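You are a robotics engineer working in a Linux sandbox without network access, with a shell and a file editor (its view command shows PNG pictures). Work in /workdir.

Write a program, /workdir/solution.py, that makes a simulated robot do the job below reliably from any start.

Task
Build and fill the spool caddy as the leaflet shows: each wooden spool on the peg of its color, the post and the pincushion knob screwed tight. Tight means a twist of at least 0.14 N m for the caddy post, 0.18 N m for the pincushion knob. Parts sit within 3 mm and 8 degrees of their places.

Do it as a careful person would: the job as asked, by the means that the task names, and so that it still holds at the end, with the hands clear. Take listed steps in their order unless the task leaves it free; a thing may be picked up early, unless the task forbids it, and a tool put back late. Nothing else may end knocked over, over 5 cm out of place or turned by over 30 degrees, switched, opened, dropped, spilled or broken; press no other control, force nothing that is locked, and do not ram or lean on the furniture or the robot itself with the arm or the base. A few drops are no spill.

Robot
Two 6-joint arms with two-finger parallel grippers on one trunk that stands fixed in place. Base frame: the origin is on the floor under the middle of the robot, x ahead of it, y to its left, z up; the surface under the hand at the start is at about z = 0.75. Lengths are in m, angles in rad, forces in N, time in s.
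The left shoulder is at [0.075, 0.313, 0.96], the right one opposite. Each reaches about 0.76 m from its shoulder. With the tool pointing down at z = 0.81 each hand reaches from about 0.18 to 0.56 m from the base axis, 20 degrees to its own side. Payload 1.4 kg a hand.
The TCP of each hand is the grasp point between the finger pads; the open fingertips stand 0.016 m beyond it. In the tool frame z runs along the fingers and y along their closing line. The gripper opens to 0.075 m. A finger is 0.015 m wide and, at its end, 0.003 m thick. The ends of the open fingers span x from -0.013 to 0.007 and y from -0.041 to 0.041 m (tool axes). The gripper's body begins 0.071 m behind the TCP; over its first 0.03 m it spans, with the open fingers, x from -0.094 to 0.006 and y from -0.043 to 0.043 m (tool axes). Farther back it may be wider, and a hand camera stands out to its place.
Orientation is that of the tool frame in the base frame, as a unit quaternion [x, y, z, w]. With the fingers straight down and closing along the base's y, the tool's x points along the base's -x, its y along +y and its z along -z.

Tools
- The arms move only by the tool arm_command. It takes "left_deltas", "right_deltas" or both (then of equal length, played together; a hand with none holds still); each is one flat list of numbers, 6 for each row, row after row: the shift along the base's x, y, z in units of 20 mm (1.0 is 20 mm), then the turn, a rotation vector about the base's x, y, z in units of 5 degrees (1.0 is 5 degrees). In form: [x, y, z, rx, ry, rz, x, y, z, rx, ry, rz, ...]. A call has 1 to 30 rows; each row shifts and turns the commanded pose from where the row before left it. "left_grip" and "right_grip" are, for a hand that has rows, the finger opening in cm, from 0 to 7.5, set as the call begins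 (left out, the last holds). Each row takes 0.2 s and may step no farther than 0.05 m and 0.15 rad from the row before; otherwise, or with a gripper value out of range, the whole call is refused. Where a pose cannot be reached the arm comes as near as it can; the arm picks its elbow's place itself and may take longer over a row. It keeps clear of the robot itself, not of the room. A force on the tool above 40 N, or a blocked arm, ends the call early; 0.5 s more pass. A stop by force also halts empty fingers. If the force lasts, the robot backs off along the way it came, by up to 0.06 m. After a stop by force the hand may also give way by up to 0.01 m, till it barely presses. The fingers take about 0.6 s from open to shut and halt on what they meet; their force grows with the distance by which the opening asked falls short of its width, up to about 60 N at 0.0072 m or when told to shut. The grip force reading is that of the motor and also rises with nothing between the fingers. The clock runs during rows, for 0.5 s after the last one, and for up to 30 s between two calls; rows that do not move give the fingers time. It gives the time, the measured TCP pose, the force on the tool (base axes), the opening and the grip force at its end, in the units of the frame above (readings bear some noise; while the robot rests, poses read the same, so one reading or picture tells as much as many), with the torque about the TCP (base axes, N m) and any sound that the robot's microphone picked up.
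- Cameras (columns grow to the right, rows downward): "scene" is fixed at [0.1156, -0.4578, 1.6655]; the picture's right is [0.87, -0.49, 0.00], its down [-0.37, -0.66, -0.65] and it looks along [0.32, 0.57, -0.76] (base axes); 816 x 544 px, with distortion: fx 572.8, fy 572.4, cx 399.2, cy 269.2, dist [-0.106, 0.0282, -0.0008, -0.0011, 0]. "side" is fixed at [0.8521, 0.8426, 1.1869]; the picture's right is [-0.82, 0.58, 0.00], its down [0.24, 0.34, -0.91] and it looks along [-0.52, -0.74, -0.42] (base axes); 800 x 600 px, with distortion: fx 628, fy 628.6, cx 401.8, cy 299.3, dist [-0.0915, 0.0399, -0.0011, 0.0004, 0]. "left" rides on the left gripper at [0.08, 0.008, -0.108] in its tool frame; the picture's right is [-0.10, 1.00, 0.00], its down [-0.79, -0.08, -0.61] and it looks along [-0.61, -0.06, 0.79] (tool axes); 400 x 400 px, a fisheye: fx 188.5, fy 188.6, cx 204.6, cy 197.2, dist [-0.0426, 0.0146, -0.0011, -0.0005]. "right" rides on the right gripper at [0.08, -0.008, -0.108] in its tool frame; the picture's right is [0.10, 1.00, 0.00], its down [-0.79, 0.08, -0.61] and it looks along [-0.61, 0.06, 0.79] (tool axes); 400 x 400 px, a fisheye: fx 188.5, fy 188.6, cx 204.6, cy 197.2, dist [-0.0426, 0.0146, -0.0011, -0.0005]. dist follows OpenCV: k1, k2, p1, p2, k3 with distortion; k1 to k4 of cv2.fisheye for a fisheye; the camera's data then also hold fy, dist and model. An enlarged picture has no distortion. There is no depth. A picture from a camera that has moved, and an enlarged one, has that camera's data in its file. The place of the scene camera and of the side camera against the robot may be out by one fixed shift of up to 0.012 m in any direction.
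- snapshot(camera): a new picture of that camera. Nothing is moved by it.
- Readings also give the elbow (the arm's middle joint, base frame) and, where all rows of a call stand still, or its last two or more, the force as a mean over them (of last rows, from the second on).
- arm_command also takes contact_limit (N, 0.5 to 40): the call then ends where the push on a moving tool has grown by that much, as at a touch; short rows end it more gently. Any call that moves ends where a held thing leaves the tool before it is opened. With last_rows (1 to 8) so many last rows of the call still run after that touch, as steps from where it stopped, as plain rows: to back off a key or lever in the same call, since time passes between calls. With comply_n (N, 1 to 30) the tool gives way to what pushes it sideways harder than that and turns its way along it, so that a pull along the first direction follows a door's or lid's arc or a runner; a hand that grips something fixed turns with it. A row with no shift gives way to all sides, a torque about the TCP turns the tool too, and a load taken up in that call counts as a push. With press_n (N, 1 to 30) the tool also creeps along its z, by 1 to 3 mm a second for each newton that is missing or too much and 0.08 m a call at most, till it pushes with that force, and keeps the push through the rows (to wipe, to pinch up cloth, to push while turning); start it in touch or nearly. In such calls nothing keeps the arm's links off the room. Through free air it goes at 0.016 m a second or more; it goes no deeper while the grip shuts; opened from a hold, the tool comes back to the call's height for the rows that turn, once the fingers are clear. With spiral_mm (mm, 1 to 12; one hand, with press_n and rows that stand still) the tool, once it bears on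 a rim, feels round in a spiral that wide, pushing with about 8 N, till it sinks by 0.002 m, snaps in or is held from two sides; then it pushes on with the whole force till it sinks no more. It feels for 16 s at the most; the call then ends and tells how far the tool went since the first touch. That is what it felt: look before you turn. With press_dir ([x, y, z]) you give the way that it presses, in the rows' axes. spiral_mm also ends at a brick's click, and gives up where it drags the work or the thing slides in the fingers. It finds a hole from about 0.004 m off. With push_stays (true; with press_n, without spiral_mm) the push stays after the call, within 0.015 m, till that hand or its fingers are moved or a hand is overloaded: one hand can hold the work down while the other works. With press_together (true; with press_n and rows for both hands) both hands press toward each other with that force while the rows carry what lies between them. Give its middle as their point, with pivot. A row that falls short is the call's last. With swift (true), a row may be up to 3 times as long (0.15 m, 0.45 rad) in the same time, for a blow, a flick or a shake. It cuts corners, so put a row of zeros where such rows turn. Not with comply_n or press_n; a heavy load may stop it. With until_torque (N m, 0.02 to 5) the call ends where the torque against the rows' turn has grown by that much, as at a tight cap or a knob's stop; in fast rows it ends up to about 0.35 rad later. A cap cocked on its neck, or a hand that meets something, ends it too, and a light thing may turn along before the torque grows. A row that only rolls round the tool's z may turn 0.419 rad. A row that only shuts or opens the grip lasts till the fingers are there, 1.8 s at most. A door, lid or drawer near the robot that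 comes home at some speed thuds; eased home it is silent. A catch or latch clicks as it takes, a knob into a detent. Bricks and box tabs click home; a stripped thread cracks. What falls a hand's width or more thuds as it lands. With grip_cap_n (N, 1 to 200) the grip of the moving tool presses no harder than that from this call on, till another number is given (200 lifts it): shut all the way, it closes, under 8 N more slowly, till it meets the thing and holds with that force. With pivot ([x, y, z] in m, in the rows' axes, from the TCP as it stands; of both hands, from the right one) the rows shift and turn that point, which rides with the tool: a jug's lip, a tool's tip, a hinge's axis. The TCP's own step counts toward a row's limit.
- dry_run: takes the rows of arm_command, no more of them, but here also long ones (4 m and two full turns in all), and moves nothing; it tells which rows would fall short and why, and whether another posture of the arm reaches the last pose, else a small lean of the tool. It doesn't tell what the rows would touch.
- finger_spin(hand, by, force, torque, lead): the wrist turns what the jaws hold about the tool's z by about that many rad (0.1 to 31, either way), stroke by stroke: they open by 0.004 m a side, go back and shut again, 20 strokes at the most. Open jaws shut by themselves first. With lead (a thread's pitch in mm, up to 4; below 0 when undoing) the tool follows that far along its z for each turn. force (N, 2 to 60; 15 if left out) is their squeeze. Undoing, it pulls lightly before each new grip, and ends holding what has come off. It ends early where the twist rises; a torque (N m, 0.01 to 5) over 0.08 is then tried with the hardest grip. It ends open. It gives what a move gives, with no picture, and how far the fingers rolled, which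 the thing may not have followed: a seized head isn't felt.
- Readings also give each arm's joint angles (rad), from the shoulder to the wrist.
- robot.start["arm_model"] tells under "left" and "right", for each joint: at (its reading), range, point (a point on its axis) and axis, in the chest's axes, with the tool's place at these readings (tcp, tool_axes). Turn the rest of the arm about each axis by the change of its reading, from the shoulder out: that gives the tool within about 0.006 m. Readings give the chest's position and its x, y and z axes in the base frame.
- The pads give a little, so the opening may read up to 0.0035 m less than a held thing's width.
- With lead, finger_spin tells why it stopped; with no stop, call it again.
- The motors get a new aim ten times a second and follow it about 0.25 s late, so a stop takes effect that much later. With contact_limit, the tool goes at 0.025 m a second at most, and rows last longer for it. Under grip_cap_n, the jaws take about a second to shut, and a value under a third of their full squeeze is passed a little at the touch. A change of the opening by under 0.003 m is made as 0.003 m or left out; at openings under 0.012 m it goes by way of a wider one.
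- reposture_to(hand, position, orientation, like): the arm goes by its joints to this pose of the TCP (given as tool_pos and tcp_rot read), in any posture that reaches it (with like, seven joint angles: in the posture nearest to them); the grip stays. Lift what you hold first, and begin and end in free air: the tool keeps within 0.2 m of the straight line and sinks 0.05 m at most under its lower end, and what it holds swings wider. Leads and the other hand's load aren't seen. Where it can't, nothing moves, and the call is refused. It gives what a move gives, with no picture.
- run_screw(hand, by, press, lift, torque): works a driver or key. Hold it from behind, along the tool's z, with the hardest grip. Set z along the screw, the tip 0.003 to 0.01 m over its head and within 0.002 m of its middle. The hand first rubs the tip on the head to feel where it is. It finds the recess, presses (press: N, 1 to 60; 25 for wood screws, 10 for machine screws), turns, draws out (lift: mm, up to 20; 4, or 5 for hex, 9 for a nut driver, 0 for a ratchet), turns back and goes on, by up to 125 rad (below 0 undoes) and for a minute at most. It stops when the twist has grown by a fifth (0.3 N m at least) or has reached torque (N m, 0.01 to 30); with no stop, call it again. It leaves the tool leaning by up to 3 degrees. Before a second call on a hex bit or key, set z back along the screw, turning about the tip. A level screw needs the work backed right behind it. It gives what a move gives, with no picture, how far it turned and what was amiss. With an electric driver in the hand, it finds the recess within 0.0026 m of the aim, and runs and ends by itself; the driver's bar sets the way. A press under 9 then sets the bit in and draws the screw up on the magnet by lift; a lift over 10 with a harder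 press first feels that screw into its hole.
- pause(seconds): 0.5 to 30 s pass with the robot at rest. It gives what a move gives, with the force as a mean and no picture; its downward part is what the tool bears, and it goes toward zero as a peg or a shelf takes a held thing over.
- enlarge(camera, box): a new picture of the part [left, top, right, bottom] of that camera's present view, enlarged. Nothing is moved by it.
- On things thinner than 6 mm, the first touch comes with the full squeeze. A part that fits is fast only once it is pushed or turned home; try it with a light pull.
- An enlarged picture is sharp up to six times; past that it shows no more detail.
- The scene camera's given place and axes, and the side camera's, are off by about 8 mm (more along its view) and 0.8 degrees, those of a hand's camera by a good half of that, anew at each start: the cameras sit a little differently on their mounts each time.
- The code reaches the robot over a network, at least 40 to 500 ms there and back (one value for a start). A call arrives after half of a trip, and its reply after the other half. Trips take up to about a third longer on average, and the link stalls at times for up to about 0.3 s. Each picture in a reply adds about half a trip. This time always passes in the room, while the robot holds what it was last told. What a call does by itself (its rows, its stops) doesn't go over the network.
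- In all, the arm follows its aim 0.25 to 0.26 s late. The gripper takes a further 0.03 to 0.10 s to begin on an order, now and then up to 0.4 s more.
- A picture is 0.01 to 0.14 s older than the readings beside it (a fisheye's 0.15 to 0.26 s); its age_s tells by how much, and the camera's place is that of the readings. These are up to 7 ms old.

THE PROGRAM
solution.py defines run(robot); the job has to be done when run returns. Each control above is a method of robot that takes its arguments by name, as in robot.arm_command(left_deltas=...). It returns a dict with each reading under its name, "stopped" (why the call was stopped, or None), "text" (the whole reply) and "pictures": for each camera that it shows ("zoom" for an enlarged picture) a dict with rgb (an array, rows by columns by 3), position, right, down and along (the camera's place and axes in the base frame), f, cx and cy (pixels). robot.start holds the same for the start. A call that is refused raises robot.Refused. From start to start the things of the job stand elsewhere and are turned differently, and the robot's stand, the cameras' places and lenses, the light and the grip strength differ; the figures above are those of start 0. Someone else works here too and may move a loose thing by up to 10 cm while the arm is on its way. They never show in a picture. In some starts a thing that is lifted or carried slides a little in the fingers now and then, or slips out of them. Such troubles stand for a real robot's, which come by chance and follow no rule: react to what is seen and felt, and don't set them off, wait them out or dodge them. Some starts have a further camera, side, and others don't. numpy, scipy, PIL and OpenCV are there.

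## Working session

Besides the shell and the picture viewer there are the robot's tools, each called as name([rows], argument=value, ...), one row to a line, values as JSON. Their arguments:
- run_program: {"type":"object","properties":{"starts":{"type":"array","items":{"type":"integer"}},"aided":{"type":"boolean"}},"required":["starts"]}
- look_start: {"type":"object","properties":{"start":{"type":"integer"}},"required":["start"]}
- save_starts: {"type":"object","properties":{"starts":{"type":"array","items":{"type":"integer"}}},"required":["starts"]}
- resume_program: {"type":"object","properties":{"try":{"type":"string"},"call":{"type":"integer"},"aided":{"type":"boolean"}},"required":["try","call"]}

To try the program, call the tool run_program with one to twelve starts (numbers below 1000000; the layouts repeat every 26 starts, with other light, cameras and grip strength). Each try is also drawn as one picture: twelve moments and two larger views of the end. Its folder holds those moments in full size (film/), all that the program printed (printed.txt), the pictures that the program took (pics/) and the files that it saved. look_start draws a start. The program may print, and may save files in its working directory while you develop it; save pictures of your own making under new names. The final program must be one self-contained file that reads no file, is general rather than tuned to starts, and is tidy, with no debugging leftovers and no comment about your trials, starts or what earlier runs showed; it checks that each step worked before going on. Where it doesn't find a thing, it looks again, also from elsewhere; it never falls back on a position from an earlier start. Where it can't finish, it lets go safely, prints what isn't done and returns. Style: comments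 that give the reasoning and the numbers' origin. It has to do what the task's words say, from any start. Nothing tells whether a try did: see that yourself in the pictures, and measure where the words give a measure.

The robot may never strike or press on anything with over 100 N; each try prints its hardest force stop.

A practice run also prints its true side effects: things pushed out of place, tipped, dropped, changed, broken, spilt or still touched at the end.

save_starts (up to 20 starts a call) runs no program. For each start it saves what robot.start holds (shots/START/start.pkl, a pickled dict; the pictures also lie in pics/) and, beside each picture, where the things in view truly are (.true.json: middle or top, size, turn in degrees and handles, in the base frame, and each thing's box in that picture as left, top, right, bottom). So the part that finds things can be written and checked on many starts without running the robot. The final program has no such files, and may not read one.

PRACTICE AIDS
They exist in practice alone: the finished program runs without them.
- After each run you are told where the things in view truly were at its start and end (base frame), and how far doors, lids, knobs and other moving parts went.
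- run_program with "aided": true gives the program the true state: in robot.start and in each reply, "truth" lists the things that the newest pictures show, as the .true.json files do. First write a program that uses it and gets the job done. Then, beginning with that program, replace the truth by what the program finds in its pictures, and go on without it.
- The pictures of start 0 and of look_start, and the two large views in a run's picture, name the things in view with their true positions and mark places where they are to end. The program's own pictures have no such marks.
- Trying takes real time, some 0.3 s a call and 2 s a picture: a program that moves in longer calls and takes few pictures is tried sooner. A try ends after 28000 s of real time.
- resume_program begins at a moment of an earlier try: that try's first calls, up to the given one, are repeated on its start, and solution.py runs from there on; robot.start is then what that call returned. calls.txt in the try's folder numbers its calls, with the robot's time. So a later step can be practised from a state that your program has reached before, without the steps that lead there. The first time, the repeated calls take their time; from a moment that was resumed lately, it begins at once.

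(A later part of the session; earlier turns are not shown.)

```bash
cd /workdir && ls . dev src runs | head -150 && cat src/10_geometry.py src/20_shapes.py src/30_vision.py
```

```text
.:
build.py
cal.pkl
cal2.pkl
cal3.pkl
cal4.pkl
colours.pkl
colours.py
dev
dump.py
exp
fingcal.py
l1.txt
l2.txt
lab.py
lab2.py
lay.py
leaf.py
leaf2.py
lib.py
mont.py
partcal.py
partcal2.py
partobs.pkl
pics
replay.py
runs
shapecal.py
shapefit.py
shots
show.py
solution.py
src
start0
state_cal4.pkl
stiff.py
t1.py
t10.py
t11.py
t12.py
t13.py
t14.py
t2.py
t3.py
t4.py
t5.py
t6.py
t7.py
t8.py
t9.py
v
views.py

dev:
log.py
x1.py
x2.py
x3.py
x3lib.py
x4.py
x5.py
x6.py
x7.py

runs:
001_start0
004_start0
005_start0
005_start4
005_start6
006_start0
007_start4
008_start0
008_start4
009_start0
009_start4
010_start4
011_start4
012_start4
013_start4
014_start1
014_start12
014_start14
014_start15
014_start2
014_start3
014_start5
014_start7
014_start8
014_start9
015_start4
016_start4
017_start4

src:
10_geometry.py
20_shapes.py
30_vision.py
35_finding.py
40_arm.py
50_rig.py
55_world.py
60_planning.py
from dataclasses import dataclass
from functools import cached_property

import cv2
import numpy as np
from scipy.optimize import least_squares
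from scipy.spatial.transform import Rotation

MM = 0.001
DEG = np.pi / 180
UP = np.array([0.0, 0.0, 1.0])
TABLE = 0.75        # height of the table top, from the task


class Trouble(Exception):
    """A step did not work out; the caller looks again and retries, or gives up."""


# ---------------------------------------------------------------------------------------------
# Poses: 4 x 4 matrices in the robot's base frame. Most helpers also take stacks of them.
# ---------------------------------------------------------------------------------------------

def pose(rotation=np.eye(3), position=(0.0, 0.0, 0.0)):
    rotation, position = np.asarray(rotation), np.asarray(position)
    T = np.zeros(np.broadcast_shapes(rotation.shape[:-2], position.shape[:-1]) + (4, 4))
    T[..., :3, :3], T[..., :3, 3], T[..., 3, 3] = rotation, position, 1.0
    return T


def shift(x=0.0, y=0.0, z=0.0):
    return pose(position=np.stack(np.broadcast_arrays(x, y, z), -1))


def turn(axis, angle):
    """Rotation about the x, y or z axis (0, 1, 2)."""
    T = pose(position=np.zeros(np.shape(angle) + (3,)))
    i, j = (axis + 1) % 3, (axis + 2) % 3
    T[..., i, i] = T[..., j, j] = np.cos(angle)
    T[..., j, i], T[..., i, j] = np.sin(angle), -np.sin(angle)
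    return T


def inverse(T):
    back = np.swapaxes(T[..., :3, :3], -1, -2)
    return pose(back, -(back @ T[..., :3, 3:])[..., 0])


def carry(T, points):
    """Points (n x 3) given in the frame T, in the frame that T is given in."""
    return points @ np.swapaxes(T[..., :3, :3], -1, -2) + T[..., None, :3, 3]


def nudged(T, step):
    """T shifted by step[:3] and turned about its own origin by the rotation vector step[3:]."""
    spin = Rotation.from_rotvec(step[..., 3:].reshape(-1, 3)).as_matrix().reshape(step.shape[:-1] + (3, 3))
    return pose(spin @ T[..., :3, :3], T[..., :3, 3] + step[..., :3])


def between(A, B):
    """The step that nudges A to B."""
    move, spin = B[..., :3, 3] - A[..., :3, 3], B[..., :3, :3] @ np.swapaxes(A[..., :3, :3], -1, -2)
    return np.concatenate([move, Rotation.from_matrix(spin.reshape(-1, 3, 3)).as_rotvec().reshape(move.shape)], -1)


def length(v):
    return np.linalg.norm(v, axis=-1)


def unit(v):
    return v / (length(v)[..., None] + 1e-12)


def wrap(angle, period=2 * np.pi):
    return (angle + period / 2) % period - period / 2


def yaw_of(T):
    return np.arctan2(T[..., 1, 0], T[..., 0, 0])


def tilt_of(T):
    return np.arccos(np.clip(T[..., 2, 2], -1, 1))


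def heading_of(v):
    return np.arctan2(v[..., 1], v[..., 0])


def on_table(T):
    """T set level on the table; its place and yaw stay."""
    return shift(*T[:2, 3], TABLE) @ turn(2, yaw_of(T))


def about(point, T):
    """The motion T, made about this point in place of the origin."""
    return pose(position=point) @ T @ pose(position=-point)


def grid(*axes):
    """All combinations of the given values, as one flat array for each."""
    return [values.ravel() for values in np.meshgrid(*axes, indexing='ij')]


def ball(centre, radius):
    """Points that span a ball."""
    return centre + radius * np.r_[np.eye(3), -np.eye(3)]


def tool_facing(heading, pitch):
    """Fingers closing level, and leaning by pitch from straight down toward heading.

    The hand camera is then on the side away from heading.
    """
    return turn(2, heading) @ turn(1, np.pi - np.asarray(pitch))


# ---------------------------------------------------------------------------------------------
# The kit. Every piece is made of turned bodies. Their profiles (radius and height in mm, from
# the foot up) were measured in enlarged pictures and are good to about 0.1 mm.
# ---------------------------------------------------------------------------------------------

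class Shape:
    """Turned bodies with parallel axes: (x, y, [(radius, height, finish of the face up to there)])."""

    def __init__(self, *bodies):
        self.bodies, faces, rings, finish = bodies, [], [], []
        for x, y, profile in bodies:
            first = len(faces)
            for a, b in zip(profile, profile[1:]):
                faces.append((x, y, a[0], a[1], b[0], b[1]))
                finish.append(b[2])
            last = len(faces) - 1
            rings += [(x, y, p[0], p[1], max(first + i - 1, first), min(first + i, last))
                      for i, p in enumerate(profile) if p[0] > 0]
        self.faces = np.array(faces) * MM
        self.rings, self.ring_faces = np.array(rings)[:, :4] * MM, np.array(rings)[:, 4:].astype(int)
        run = self.faces[:, 4:] - self.faces[:, 2:4]
        self.widths, self.normals = length(run), unit(run)[:, ::-1] * [1, -1]
        a, b = self.ring_faces.T
        self.finish = finish = np.array(finish)
        # A ring that is no outline shows well where the finish changes, faintly at a crease.
        creased = (self.normals[a] * self.normals[b]).sum(1) < 0.5
        self.ring_shows = np.where((finish[a] != finish[b]) | (a == b), 1.0, 0.3 * creased)
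        self.height = self.rings[:, 3].max()
        self.radius = (length(self.rings[:, :2]) + self.rings[:, 2]).max()
        self.span = np.hypot(self.radius, self.height / 2)
        c, s = np.cos(np.arange(16) * np.pi / 8), np.sin(np.arange(16) * np.pi / 8)
        self.rims = np.vstack([np.c_[x + r * c, y + r * s, z + 0 * c] for x, y, r, z in self.rings])

    def middle(self, T):
        return T[..., :3, 3] + T[..., :3, 2] * self.height / 2

    def placed(self, middle, heading=0.0, tilt=0.0):
        """The pose that has its middle there and its axis leaning by tilt toward heading."""
        return pose(position=middle) @ turn(2, heading) @ turn(1, tilt) @ shift(z=-self.height / 2)

    def raised(self, by):
        return [(x, y, [(r, z + by, *finish) for r, z, *finish in profile]) for x, y, profile in self.bodies]

    def cast(self, eye, rays):
        """For each ray eye + t * ray: t and the face of its first hit (inf and -1 for a miss)."""
        x, y, r0, z0, r1, z1 = self.faces.T
        ex, ey = eye[0] - x, eye[1] - y
        dx, dy, dz = rays.T[..., None]
        flat = z1 == z0
        slope = (r1 - r0) / np.where(flat, 1, z1 - z0)
        r = r0 + slope * (eye[2] - z0)
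        a, b = dx * dx + dy * dy - (slope * dz) ** 2, ex * dx + ey * dy - r * slope * dz
        with np.errstate(all='ignore'):
            t = (z0 - eye[2]) / dz
            off = np.hypot(ex + t * dx, ey + t * dy)
            hit = np.where(flat & (t > 0) & ((off - r0) * (off - r1) <= 0), t, np.inf)
            root = np.sqrt(b * b - a * (ex * ex + ey * ey - r * r))
            for t in ((-b - root) / a, (-b + root) / a):
                z = eye[2] + t * dz
                hit = np.where(~flat & (t > 0) & (t < hit) & ((z - z0) * (z - z1) <= 0), t, hit)
        t = hit.min(1)
        return t, np.where(np.isfinite(t), hit.argmin(1), -1)

    def edges(self, eye, spacing):
        """Points, tangents and weights of the edges that show from eye."""
        def spread(counts):
            owner = np.repeat(np.arange(len(counts)), counts)
            return owner, (np.arange(len(owner)) - (np.cumsum(counts) - counts)[owner] + 0.5) / counts[owner]

        ring, part = spread(np.clip(2 * np.pi * self.rings[:, 2] / spacing, 10, 160).astype(int))
        x, y, r, z = self.rings[ring].T
        c, s = np.cos(2 * np.pi * part), np.sin(2 * np.pi * part)
        points, tangents = np.c_[x + r * c, y + r * s, z], np.c_[-s, c, 0 * c]
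        sight = eye - points
        sight = np.c_[sight[:, 0] * c + sight[:, 1] * s, sight[:, 2]]
        front = (self.normals[self.ring_faces[ring]] * sight[:, None]).sum(2) > 0
        weights = np.where(front[:, 0] != front[:, 1], 1.0, front[:, 0] * self.ring_shows[ring])

        # The two straight outlines of each cone or cylinder face.
        counts = np.maximum(1, np.round(self.widths / spacing)).astype(int) * (self.normals[:, 0] > 0.05)
        face, part = spread(counts)
        x, y, r0, z0, r1, z1 = self.faces[face].T
        graze = (r0 - self.normals[face, 1] / self.normals[face, 0] * (eye[2] - z0)) / np.hypot(eye[0] - x, eye[1] - y)
        for side in (-1, 1):
            angle = np.arctan2(eye[1] - y, eye[0] - x) + side * np.arccos(np.clip(graze, -1, 1))
            c, s, r = np.cos(angle), np.sin(angle), r0 + part * (r1 - r0)
            points = np.r_[points, np.c_[x + r * c, y + r * s, z0 + part * (z1 - z0)]]
            tangents = np.r_[tangents, unit(np.c_[(r1 - r0) * c, (r1 - r0) * s, z1 - z0])]
            weights = np.r_[weights, np.minimum(1, self.widths[face] / spacing) * (np.abs(graze) < 1)]
        points, tangents, weights = points[weights > 0], tangents[weights > 0], weights[weights > 0]
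        open_ = (1 - self.cast(eye, points - eye)[0]) * length(points - eye) < 0.6 * MM
        return points[open_], tangents[open_], weights[open_]


# The leaflet's view from above: red in front, then these against the clock.
PEG_COLOURS = ('red', 'orange', 'yellow', 'green', 'blue', 'purple', 'white')
PEGS = {colour: 66.0 * np.array([np.sin(2 * np.pi * i / 7), -np.cos(2 * np.pi * i / 7)])
        for i, colour in enumerate(PEG_COLOURS)}
PINS = [39.0 * np.array([np.cos(angle), np.sin(angle)]) for angle in np.array([45, 135, 225, -45]) * DEG]

BASE = Shape(
    (0, 0, [(0, -1), (83, -1, 'walnut'), (87.4, 3.4, 'walnut'), (87.75, 13.4, 'walnut'), (83.95, 20, 'walnut'),
            (0, 20, 'walnut')]),
    (0, 0, [(2.5, 20), (2.5, 32.8, 'steel'), (1.9, 33.8, 'steel'), (0, 33.8, 'steel')]),
    *[(*PEGS[colour], [(16.47, 20.1), (2.93, 20.1, colour), (2.93, 48.4, 'beech'), (2.45, 49.4, 'beech'),
                       (0, 49.4, 'beech')]) for colour in PEG_COLOURS])
POST = Shape((0, 0, [(0, 14), (3.2, 14, 'hole'), (3.2, 0, 'hole'), (14.92, 0, 'walnut'), (14.92, 14.85, 'walnut'),
                     (9, 20.1, 'walnut'), (11.97, 26.7, 'walnut'), (11.97, 57.5, 'walnut'), (9.1, 65.65, 'walnut'),
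                     (13.92, 73.6, 'walnut'), (13.92, 79.7, 'walnut'), (2.95, 79.7, 'walnut'), (2.95, 108.4, 'steel'),
                     (2.1, 109.6, 'steel'), (0, 109.6, 'steel')]))
TIER = Shape(
    (0, 0, [(3.27, 0), (52.9, 0, 'walnut'), (52.9, 6.4, 'walnut'), (52.5, 6.8, 'walnut'), (13.33, 6.8, 'walnut'),
            (13.33, 17.7, 'walnut'), (3.27, 17.7, 'walnut'), (3.27, 0, 'hole')]),
    *[(*pin, [(2.7, 6.8), (2.7, 19.2, 'beech'), (1.7, 20.8, 'beech'), (0, 20.8, 'beech')]) for pin in PINS])
KNOB = Shape((0, 0, [(0, 12), (3.2, 12, 'hole'), (3.2, 0, 'hole'), (15.8, 0, 'walnut'), (15.8, 13, 'walnut'),
                     (22.95, 17.7, 'walnut'), (22.95, 27.7, 'walnut'), (21.7, 31.7, 'cushion'), (19.75, 35.8, 'cushion'),
                     (14.4, 40.6, 'cushion'), (7.3, 43.8, 'cushion'), (0, 44.7, 'cushion')]))
THIMBLE = Shape((0, 0, [(0, 19), (6.3, 17, 'brass'), (8.4, 0, 'brass'), (9.55, 0, 'brass'), (9.55, 1.95, 'brass'),
                        (8.88, 3.3, 'brass'), (7.14, 17.6, 'brass'), (5, 20.85, 'brass'), (0, 20.85, 'brass')]))
BOBBIN = Shape((0, 0, [(3.1, 0), (10.29, 0, 'steel'), (10.29, 1.05, 'steel'), (9.39, 1.05, 'steel'), (9.39, 10.5, 'pink'),
                       (10.29, 10.5, 'steel'), (10.29, 11.55, 'steel'), (3.1, 11.55, 'steel'), (3.1, 0, 'hole')]))

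# What a held part is lined up with, once the post is in the base and the tier on the post.
BASE_WITH_POST = Shape(*BASE.bodies, *POST.raised(20))
TIER_WITH_STUD = Shape(*TIER.bodies, *POST.raised(-79.7))


def spool_shape(colour):
    return Shape((0, 0, [(3.5, 0), (4.8, 0, 'beech'), (12.42, 0, colour), (14.5, 0, 'beech'), (14.86, 0.35, 'beech'),
                         (14.86, 2.3, 'beech'), (12.3, 5.1, 'beech'), (14.04, 5.1, colour), (14.04, 35.1, colour),
                         (12.3, 35.1, colour), (14.86, 37.9, 'beech'), (14.86, 39.85, 'beech'), (14.5, 40.2, 'beech'),
                         (12.42, 40.2, 'beech'), (4.8, 40.2, colour), (3.5, 40.2, 'beech'), (3.5, 0, 'hole')]))


@dataclass(eq=False)
class Kind:
    name: str
    shape: Shape
    colour: str                 # the finish by which it is spotted
    bulk: list                  # cylinders that hold it: (x, y, radius, from, to), in mm
    grips: list = ()            # where the pads may take it, best first: (height, width), in mm
    girth: float = 0.0          # what the open fingers have to pass, in mm
    either_end: bool = False    # it is the same upside down
    support: float = 0.5        # share of its edges that a true sighting shows at least


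# Grip heights keep the fingertips, which reach 8 mm below the pads' middle, off what the part
# stands on. Walnut on walnut and steel on the grey table show few edges, hence the lower shares.
BASE_KIND = Kind('caddy base', BASE, 'walnut', [(0, 0, 88, 0, 19), (0, 0, 2.5, 20, 34)]
                 + [(*peg, 3, 20, 49.4) for peg in PEGS.values()])
POST_KIND = Kind('caddy post', POST, 'walnut', [(0, 0, 15, 0, 18), (0, 0, 12, 18, 70), (0, 0, 14, 70, 80), (0, 0, 3, 80, 110)],
                 [(48, 24), (35, 24), (76, 27.8)], 30)
TIER_KIND = Kind('upper tier', TIER, 'walnut', [(0, 0, 53, 0, 5.8), (0, 0, 13.3, 6.8, 17.7)]
                 + [(*pin, 2.7, 6.8, 20.8) for pin in PINS], [(16.3, 26.7)], 26.7, support=0.45)
KNOB_KIND = Kind('pincushion knob', KNOB, 'cushion', [(0, 0, 16, 0, 15), (0, 0, 23, 15, 33), (0, 0, 18, 33, 44)],
                 [(24, 45.9)], 46, support=0.35)
BOBBIN_KIND = Kind('bobbin', BOBBIN, 'pink', [(0, 0, 10.3, 0, 11.6)], [(9.5, 20.6)], 20.6, True, 0.4)
THIMBLE_KIND = Kind('thimble', THIMBLE, 'brass', [(0, 0, 9.5, 0, 4), (0, 0, 8.5, 4, 20.9)], [(12, 16.2), (10, 16.8)], 19)
SPOOL_KINDS = {colour: Kind(f'{colour} spool', spool_shape(colour), colour, [(0, 0, 14.9, 0, 40.2)],
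                            [(27, 29.2), (20, 28.6), (34, 29.7)], 29.7, True) for colour in PEG_COLOURS}


class Outline:
    """Straight edges, as lines through lists of corners."""

    def __init__(self, *outlines):
        self.outlines = outlines

    def edges(self, eye, spacing):
        points, tangents = [], []
        for outline in self.outlines:
            for a, b in zip(outline, outline[1:]):
                count = int(np.clip(length(b - a) / spacing, 3, 14))
                points.append(a + np.linspace(0.15, 0.85, count)[:, None] * (b - a))
                tangents.append(np.tile(unit(b - a), (count, 1)))
        points = np.vstack(points)
        return points, np.vstack(tangents), np.ones(len(points))


# The two boards that parts come on, and the leaflet: an A3 sheet that leans back on a stand.
BOARD_HALF, BOARD_HEIGHT = 0.095, 0.009
BOARD = Outline(np.array([(1, 1, 1), (1, -1, 1), (-1, -1, 1), (-1, 1, 1), (1, 1, 1)]) * [BOARD_HALF, BOARD_HALF, BOARD_HEIGHT])
SHEET = shift(z=0.0045) @ turn(1, -60 * DEG) @ shift(x=0.15)      # its middle, from that of its foot
SHEET_HALF = np.array([0.15, 0.21, 0.0])
LEAFLET = Outline(carry(SHEET, np.array([(1, 1, 0), (1, -1, 0), (-1, -1, 0), (-1, 1, 0), (1, 1, 0)]) * SHEET_HALF))

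# A finger's outline as the hand's own camera sees it, in the tool frame (mm, y from the pad):
# along the straight edge to the tip, and back along the flared edge.
FINGER = np.array([(6.7, 19.4, -40.9), (6.0, 7.82, -12.4), (5.9, 3.02, 14.1), (6.0, 2.04, 15.1),
                   (4.57, 0.25, 16.05), (-8.94, -0.07, 12.15), (-34.7, 0.8, -20.9)]) * MM


def both_fingers(points, opening):
    return [(points + [0, opening / 2, 0]) * [1, side, 1] for side in (-1, 1)]

# ---------------------------------------------------------------------------------------------
# Measuring in pictures: a shape's edges are projected and pulled onto the edges in the picture.
# ---------------------------------------------------------------------------------------------

# Colours as log(red / green) and log(green / blue), which light and shade hardly change. Each finish
# lies near a line from its glossy or pale look to its full one: (one end, other end, scatter).
TINTS = {'white': ((-0.02, 0.0), (0.06, 0.12), 0.05), 'board': ((0.13, 0.17), (0.2, 0.31), 0.04),
         'beech': ((0.2, 0.33), (0.32, 0.53), 0.06), 'walnut': ((0.2, 0.1), (0.43, 0.36), 0.05),
         'red': ((0.85, 0.02), (1.15, 0.04), 0.12), 'cushion': ((0.55, 0.01), (1.0, -0.03), 0.08),
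         'pink': ((0.42, -0.13), (0.53, 0.0), 0.07), 'orange': ((0.55, 0.54), (0.68, 0.85), 0.1),
         'yellow': ((0.18, 0.95), (0.27, 1.4), 0.13), 'brass': ((0.2, 0.62), (0.33, 0.95), 0.09),
         'green': ((-0.65, 0.52), (-0.45, 0.45), 0.13), 'blue': ((-0.4, -0.6), (-0.2, -0.4), 0.12),
         'purple': ((0.32, -0.58), (0.37, -0.4), 0.11)}


class View:
    """An enlarged (undistorted) picture and the pose T of the camera that took it."""

    def __init__(self, picture, T):
        self.rgb, self.f, self.T = picture['rgb'], picture['f'], T
        self.centre = np.array([picture['cx'], picture['cy']])
        self.size = np.array(self.rgb.shape[1::-1])
        self.smooth = cv2.GaussianBlur(self.rgb.astype(np.float32), (0, 0), 0.7)
        self.covered = np.zeros(self.rgb.shape[:2], np.float32)     # 1 where something is in the way
        self.maps = {}

    @cached_property
    def tint(self):
        return -np.diff(np.log(self.smooth + 12), axis=2)       # the 12 keeps grain in the dark from counting

    def likeness(self, finish):
        """For each pixel, from 0 to 1, how well its colour fits this finish."""
        if finish not in self.maps:
            pale, full, scatter = (np.float32(value) for value in TINTS[finish])
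            along = np.clip((self.tint - pale) @ (full - pale) / ((full - pale) @ (full - pale)), 0, 1)
            self.maps[finish] = np.exp(-0.5 * (length(self.tint - pale - along[..., None] * (full - pale)) / scatter) ** 2)
        return self.maps[finish]

    def blurred(self, sigma):
        if sigma not in self.maps:
            self.maps[sigma] = cv2.GaussianBlur(self.smooth, (0, 0), sigma)
        return self.maps[sigma]

    @property
    def eye(self):
        return self.T[:3, 3]

    def project(self, points):
        local = (points - self.eye) @ self.T[:3, :3]
        return self.f * local[..., :2] / np.maximum(local[..., 2:], 0.01) + self.centre

    def scale(self, point):
        """Pixels to the metre at this point."""
        return self.f / max((point - self.eye) @ self.T[:3, 2], 0.01)

    def rays(self, pixels):
        return np.concatenate([(pixels - self.centre) / self.f, np.ones_like(pixels[..., :1])], -1) @ self.T[:3, :3].T

    def on_level(self, pixels, z):
        rays = self.rays(pixels)
        return self.eye + rays * (z - self.eye[2]) / np.minimum(rays[..., 2:], -1e-3)

    def shows(self, pixels):
        inside = ((pixels > 3) & (pixels < self.size - 4)).all(-1)
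        return inside & (sample(self.covered, pixels) < 0.5)

    def cover(self, points, margin=2):
        """Marks the convex hull of these points as out of sight."""
        hull = cv2.convexHull(np.clip(self.project(points), -5000, 5000).astype(np.int32))
        cv2.fillConvexPoly(self.covered, hull, 1.0)
        cv2.polylines(self.covered, [hull], True, 1.0, 2 * margin + 1)


def sample(image, pixels):
    """Bilinear samples of a picture at any array of (column, row)."""
    flat = pixels.reshape(-1, 2).astype(np.float32)
    rows = np.zeros((len(flat) // 1024 + 1, 1024, 2), np.float32)     # remap takes no long rows
    rows.reshape(-1, 2)[:len(flat)] = flat
    values = cv2.remap(image, rows, None, cv2.INTER_LINEAR, borderMode=cv2.BORDER_REPLICATE)
    return values.reshape((-1,) + image.shape[2:])[:len(flat)].reshape(pixels.shape[:-1] + image.shape[2:])


def in_front(eye, points, others):
    """Which points are hidden from eye by one of the (shape, pose) in others."""
    hidden = np.zeros(len(points), bool)
    reach = length(points - eye)
    rays = (points - eye) / reach[:, None]
    for shape, T in others:
        near = ~hidden & (length(np.cross(rays, shape.middle(T) - eye)) < shape.span)
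        if near.any():
            hidden[near] = shape.cast((eye - T[:3, 3]) @ T[:3, :3], rays[near] @ T[:3, :3])[0] < reach[near] - 0.6 * MM
    return hidden


def visible_edges(view, shape, T, others=(), spacing=6):
    """Edge points about spacing pixels apart: places, pixels, normals in the picture, weights."""
    eye = (view.eye - T[:3, 3]) @ T[:3, :3]
    points, tangents, weights = shape.edges(eye, spacing * length(eye) / view.f)
    points, tangents = carry(T, points), tangents @ T[:3, :3].T
    pixels = view.project(points)
    along = unit(view.project(points + 1e-4 * tangents) - pixels)
    seen = view.shows(pixels)
    seen[seen] = ~in_front(view.eye, points[seen], others)
    return points[seen], pixels[seen], (along[:, ::-1] * [-1, 1])[seen], weights[seen]


def edge_offsets(view, pixels, normals, reach):
    """How far along each normal the nearest clear edge lies (pixels), and how clear it is (0 to 1)."""
    steps = np.arange(-reach - 1, reach + 1.01, 0.5)
    across = pixels[:, None] + steps[:, None] * normals[:, None]
    along = (normals[:, ::-1] * [-1, 1])[:, None]
    profile = sum(sample(view.smooth, across + k * along) for k in (-1.5, 0, 1.5)) / 3
    slope = length(profile[:, 2:] - profile[:, :-2])
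    before, peak, after, steps = slope[:, :-2], slope[:, 1:-1], slope[:, 2:], steps[2:-2]
    appeal = ((peak >= after) & (peak > before)) * np.minimum(peak, 25) * np.exp(-0.5 * (steps / (0.6 * reach)) ** 2)
    best = np.arange(len(pixels)), appeal.argmax(1)
    before, peak, after = before[best], peak[best], after[best]
    fine = 0.25 * np.clip((before - after) / np.minimum(before - 2 * peak + after, -1e-6), -1, 1)
    # Grain makes slopes of up to 3 grey levels a pixel; from 15 on an edge is beyond doubt.
    return steps[best[1]] + fine, np.clip((peak - 3) / 12, 0, 1) * (appeal[best] > 0)


def doubt(position, angle):
    """The information matrix of a pose known to about so many m and rad (one figure or three each)."""
    return np.diag(np.r_[np.broadcast_to(position, 3), np.broadcast_to(angle, 3)] ** -2.0)


class Fit:
    """The pose T of one rigid thing that best explains its edges in one or more views.

    sights is a list of (view, shape); prior is what is known about the guess beforehand.
    support is the share of the edges in sight that were found, seen is their number.
    """

    def __init__(self, sights, guess, prior, others=(), reaches=(10, 6, 4, 2.5, 2)):
        self.T, self.information, self.support, self.seen = guess, prior, 0.0, 0.0
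        for reach in reaches:
            rows = [self.measure(view, shape, others, reach) for view, shape in sights]
            change, offsets, weights, clear = (np.concatenate(column) for column in zip(*rows))
            self.seen = weights.sum()
            if self.seen < 3:
                return
            back, step = between(self.T, guess), np.zeros(6)
            for k in range(6):
                # Wrong edges lose their say as the tolerance shrinks. Neighbouring points err
                # together, so each counts as if it were good to one pixel only.
                tolerance = max(0.35, 0.15 * reach, 0.5 * reach * 0.6 ** k)
                say = weights * clear / (1 + ((offsets - change @ step) / tolerance) ** 2)
                self.information = change.T @ (change * say[:, None]) + prior
                step = np.linalg.solve(self.information, change.T @ (say * offsets) + prior @ back)
            self.T = nudged(self.T, step)
        self.support = (weights * clear * (np.abs(offsets - change @ step) < 0.8)).sum() / self.seen

    def measure(self, view, shape, others, reach):
        points, pixels, normals, weights = visible_edges(view, shape, self.T, others)
        offsets, clear = edge_offsets(view, pixels, normals, reach)
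        local = (points - view.eye) @ view.T[:3, :3]
        by_shift = np.c_[normals, -(normals * local[:, :2]).sum(1) / local[:, 2]] * view.f / local[:, 2:] @ view.T[:3, :3].T
        return np.c_[by_shift, np.cross(points - self.T[:3, 3], by_shift)], offsets, weights, clear


def colour_spots(view, shape, T, others=()):
    """Pixels spread over what shows of a shape, listed by the finish that should be seen there."""
    outline = view.project(carry(T, shape.rims))
    pixels = np.stack(grid(*np.linspace(outline.min(0), outline.max(0), 18)[1:-1].T), -1)
    rays = view.rays(pixels)
    depth, face = shape.cast((view.eye - T[:3, 3]) @ T[:3, :3], rays @ T[:3, :3])
    seen = (face >= 0) & view.shows(pixels)
    seen[seen] = ~in_front(view.eye, view.eye + rays[seen] * depth[seen, None], others)
    finish = np.where(seen, shape.finish[face], '')
    return {name: pixels[finish == name] for name in TINTS if name in finish}


def slide(view, shape, T, radius, others=(), stride=None):
    """T moved across the line of sight by up to radius (m), to where edges and colours agree best.

    Also gives that agreement, from 0 to 1. stride is the search's step in pixels.
    """
    scale = view.scale(T[:3, 3])
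    stride = stride or max(1.5, round(radius * scale / 7) / 2)
    _, pixels, normals, weights = visible_edges(view, shape, T, others, spacing=max(6, 2 * stride))
    if not len(pixels):
        return T, 0.0
    count = int(radius * scale / stride) + 1
    moves = np.stack(grid(*[stride * np.arange(-count, count + 1)] * 2), -1)
    moves = moves[length(moves) <= stride * count][:, None]
    blurred = view.blurred(0.8 * stride)
    rise = length(sample(blurred, pixels + moves + stride * normals) - sample(blurred, pixels + moves - stride * normals))
    agreement = np.sqrt(np.minimum(rise / 60, 1)) @ weights / weights.sum()
    spots = colour_spots(view, shape, T, others) if isinstance(shape, Shape) else None
    if spots:
        likeness = np.hstack([sample(view.likeness(finish), at + moves) for finish, at in spots.items()])
        agreement = 0.65 * agreement + 0.35 * likeness.mean(1)
    best = moves[agreement.argmax(), 0]
    return pose(T[:3, :3], T[:3, 3] + view.T[:3, :2] @ best / scale), agreement.max()
```

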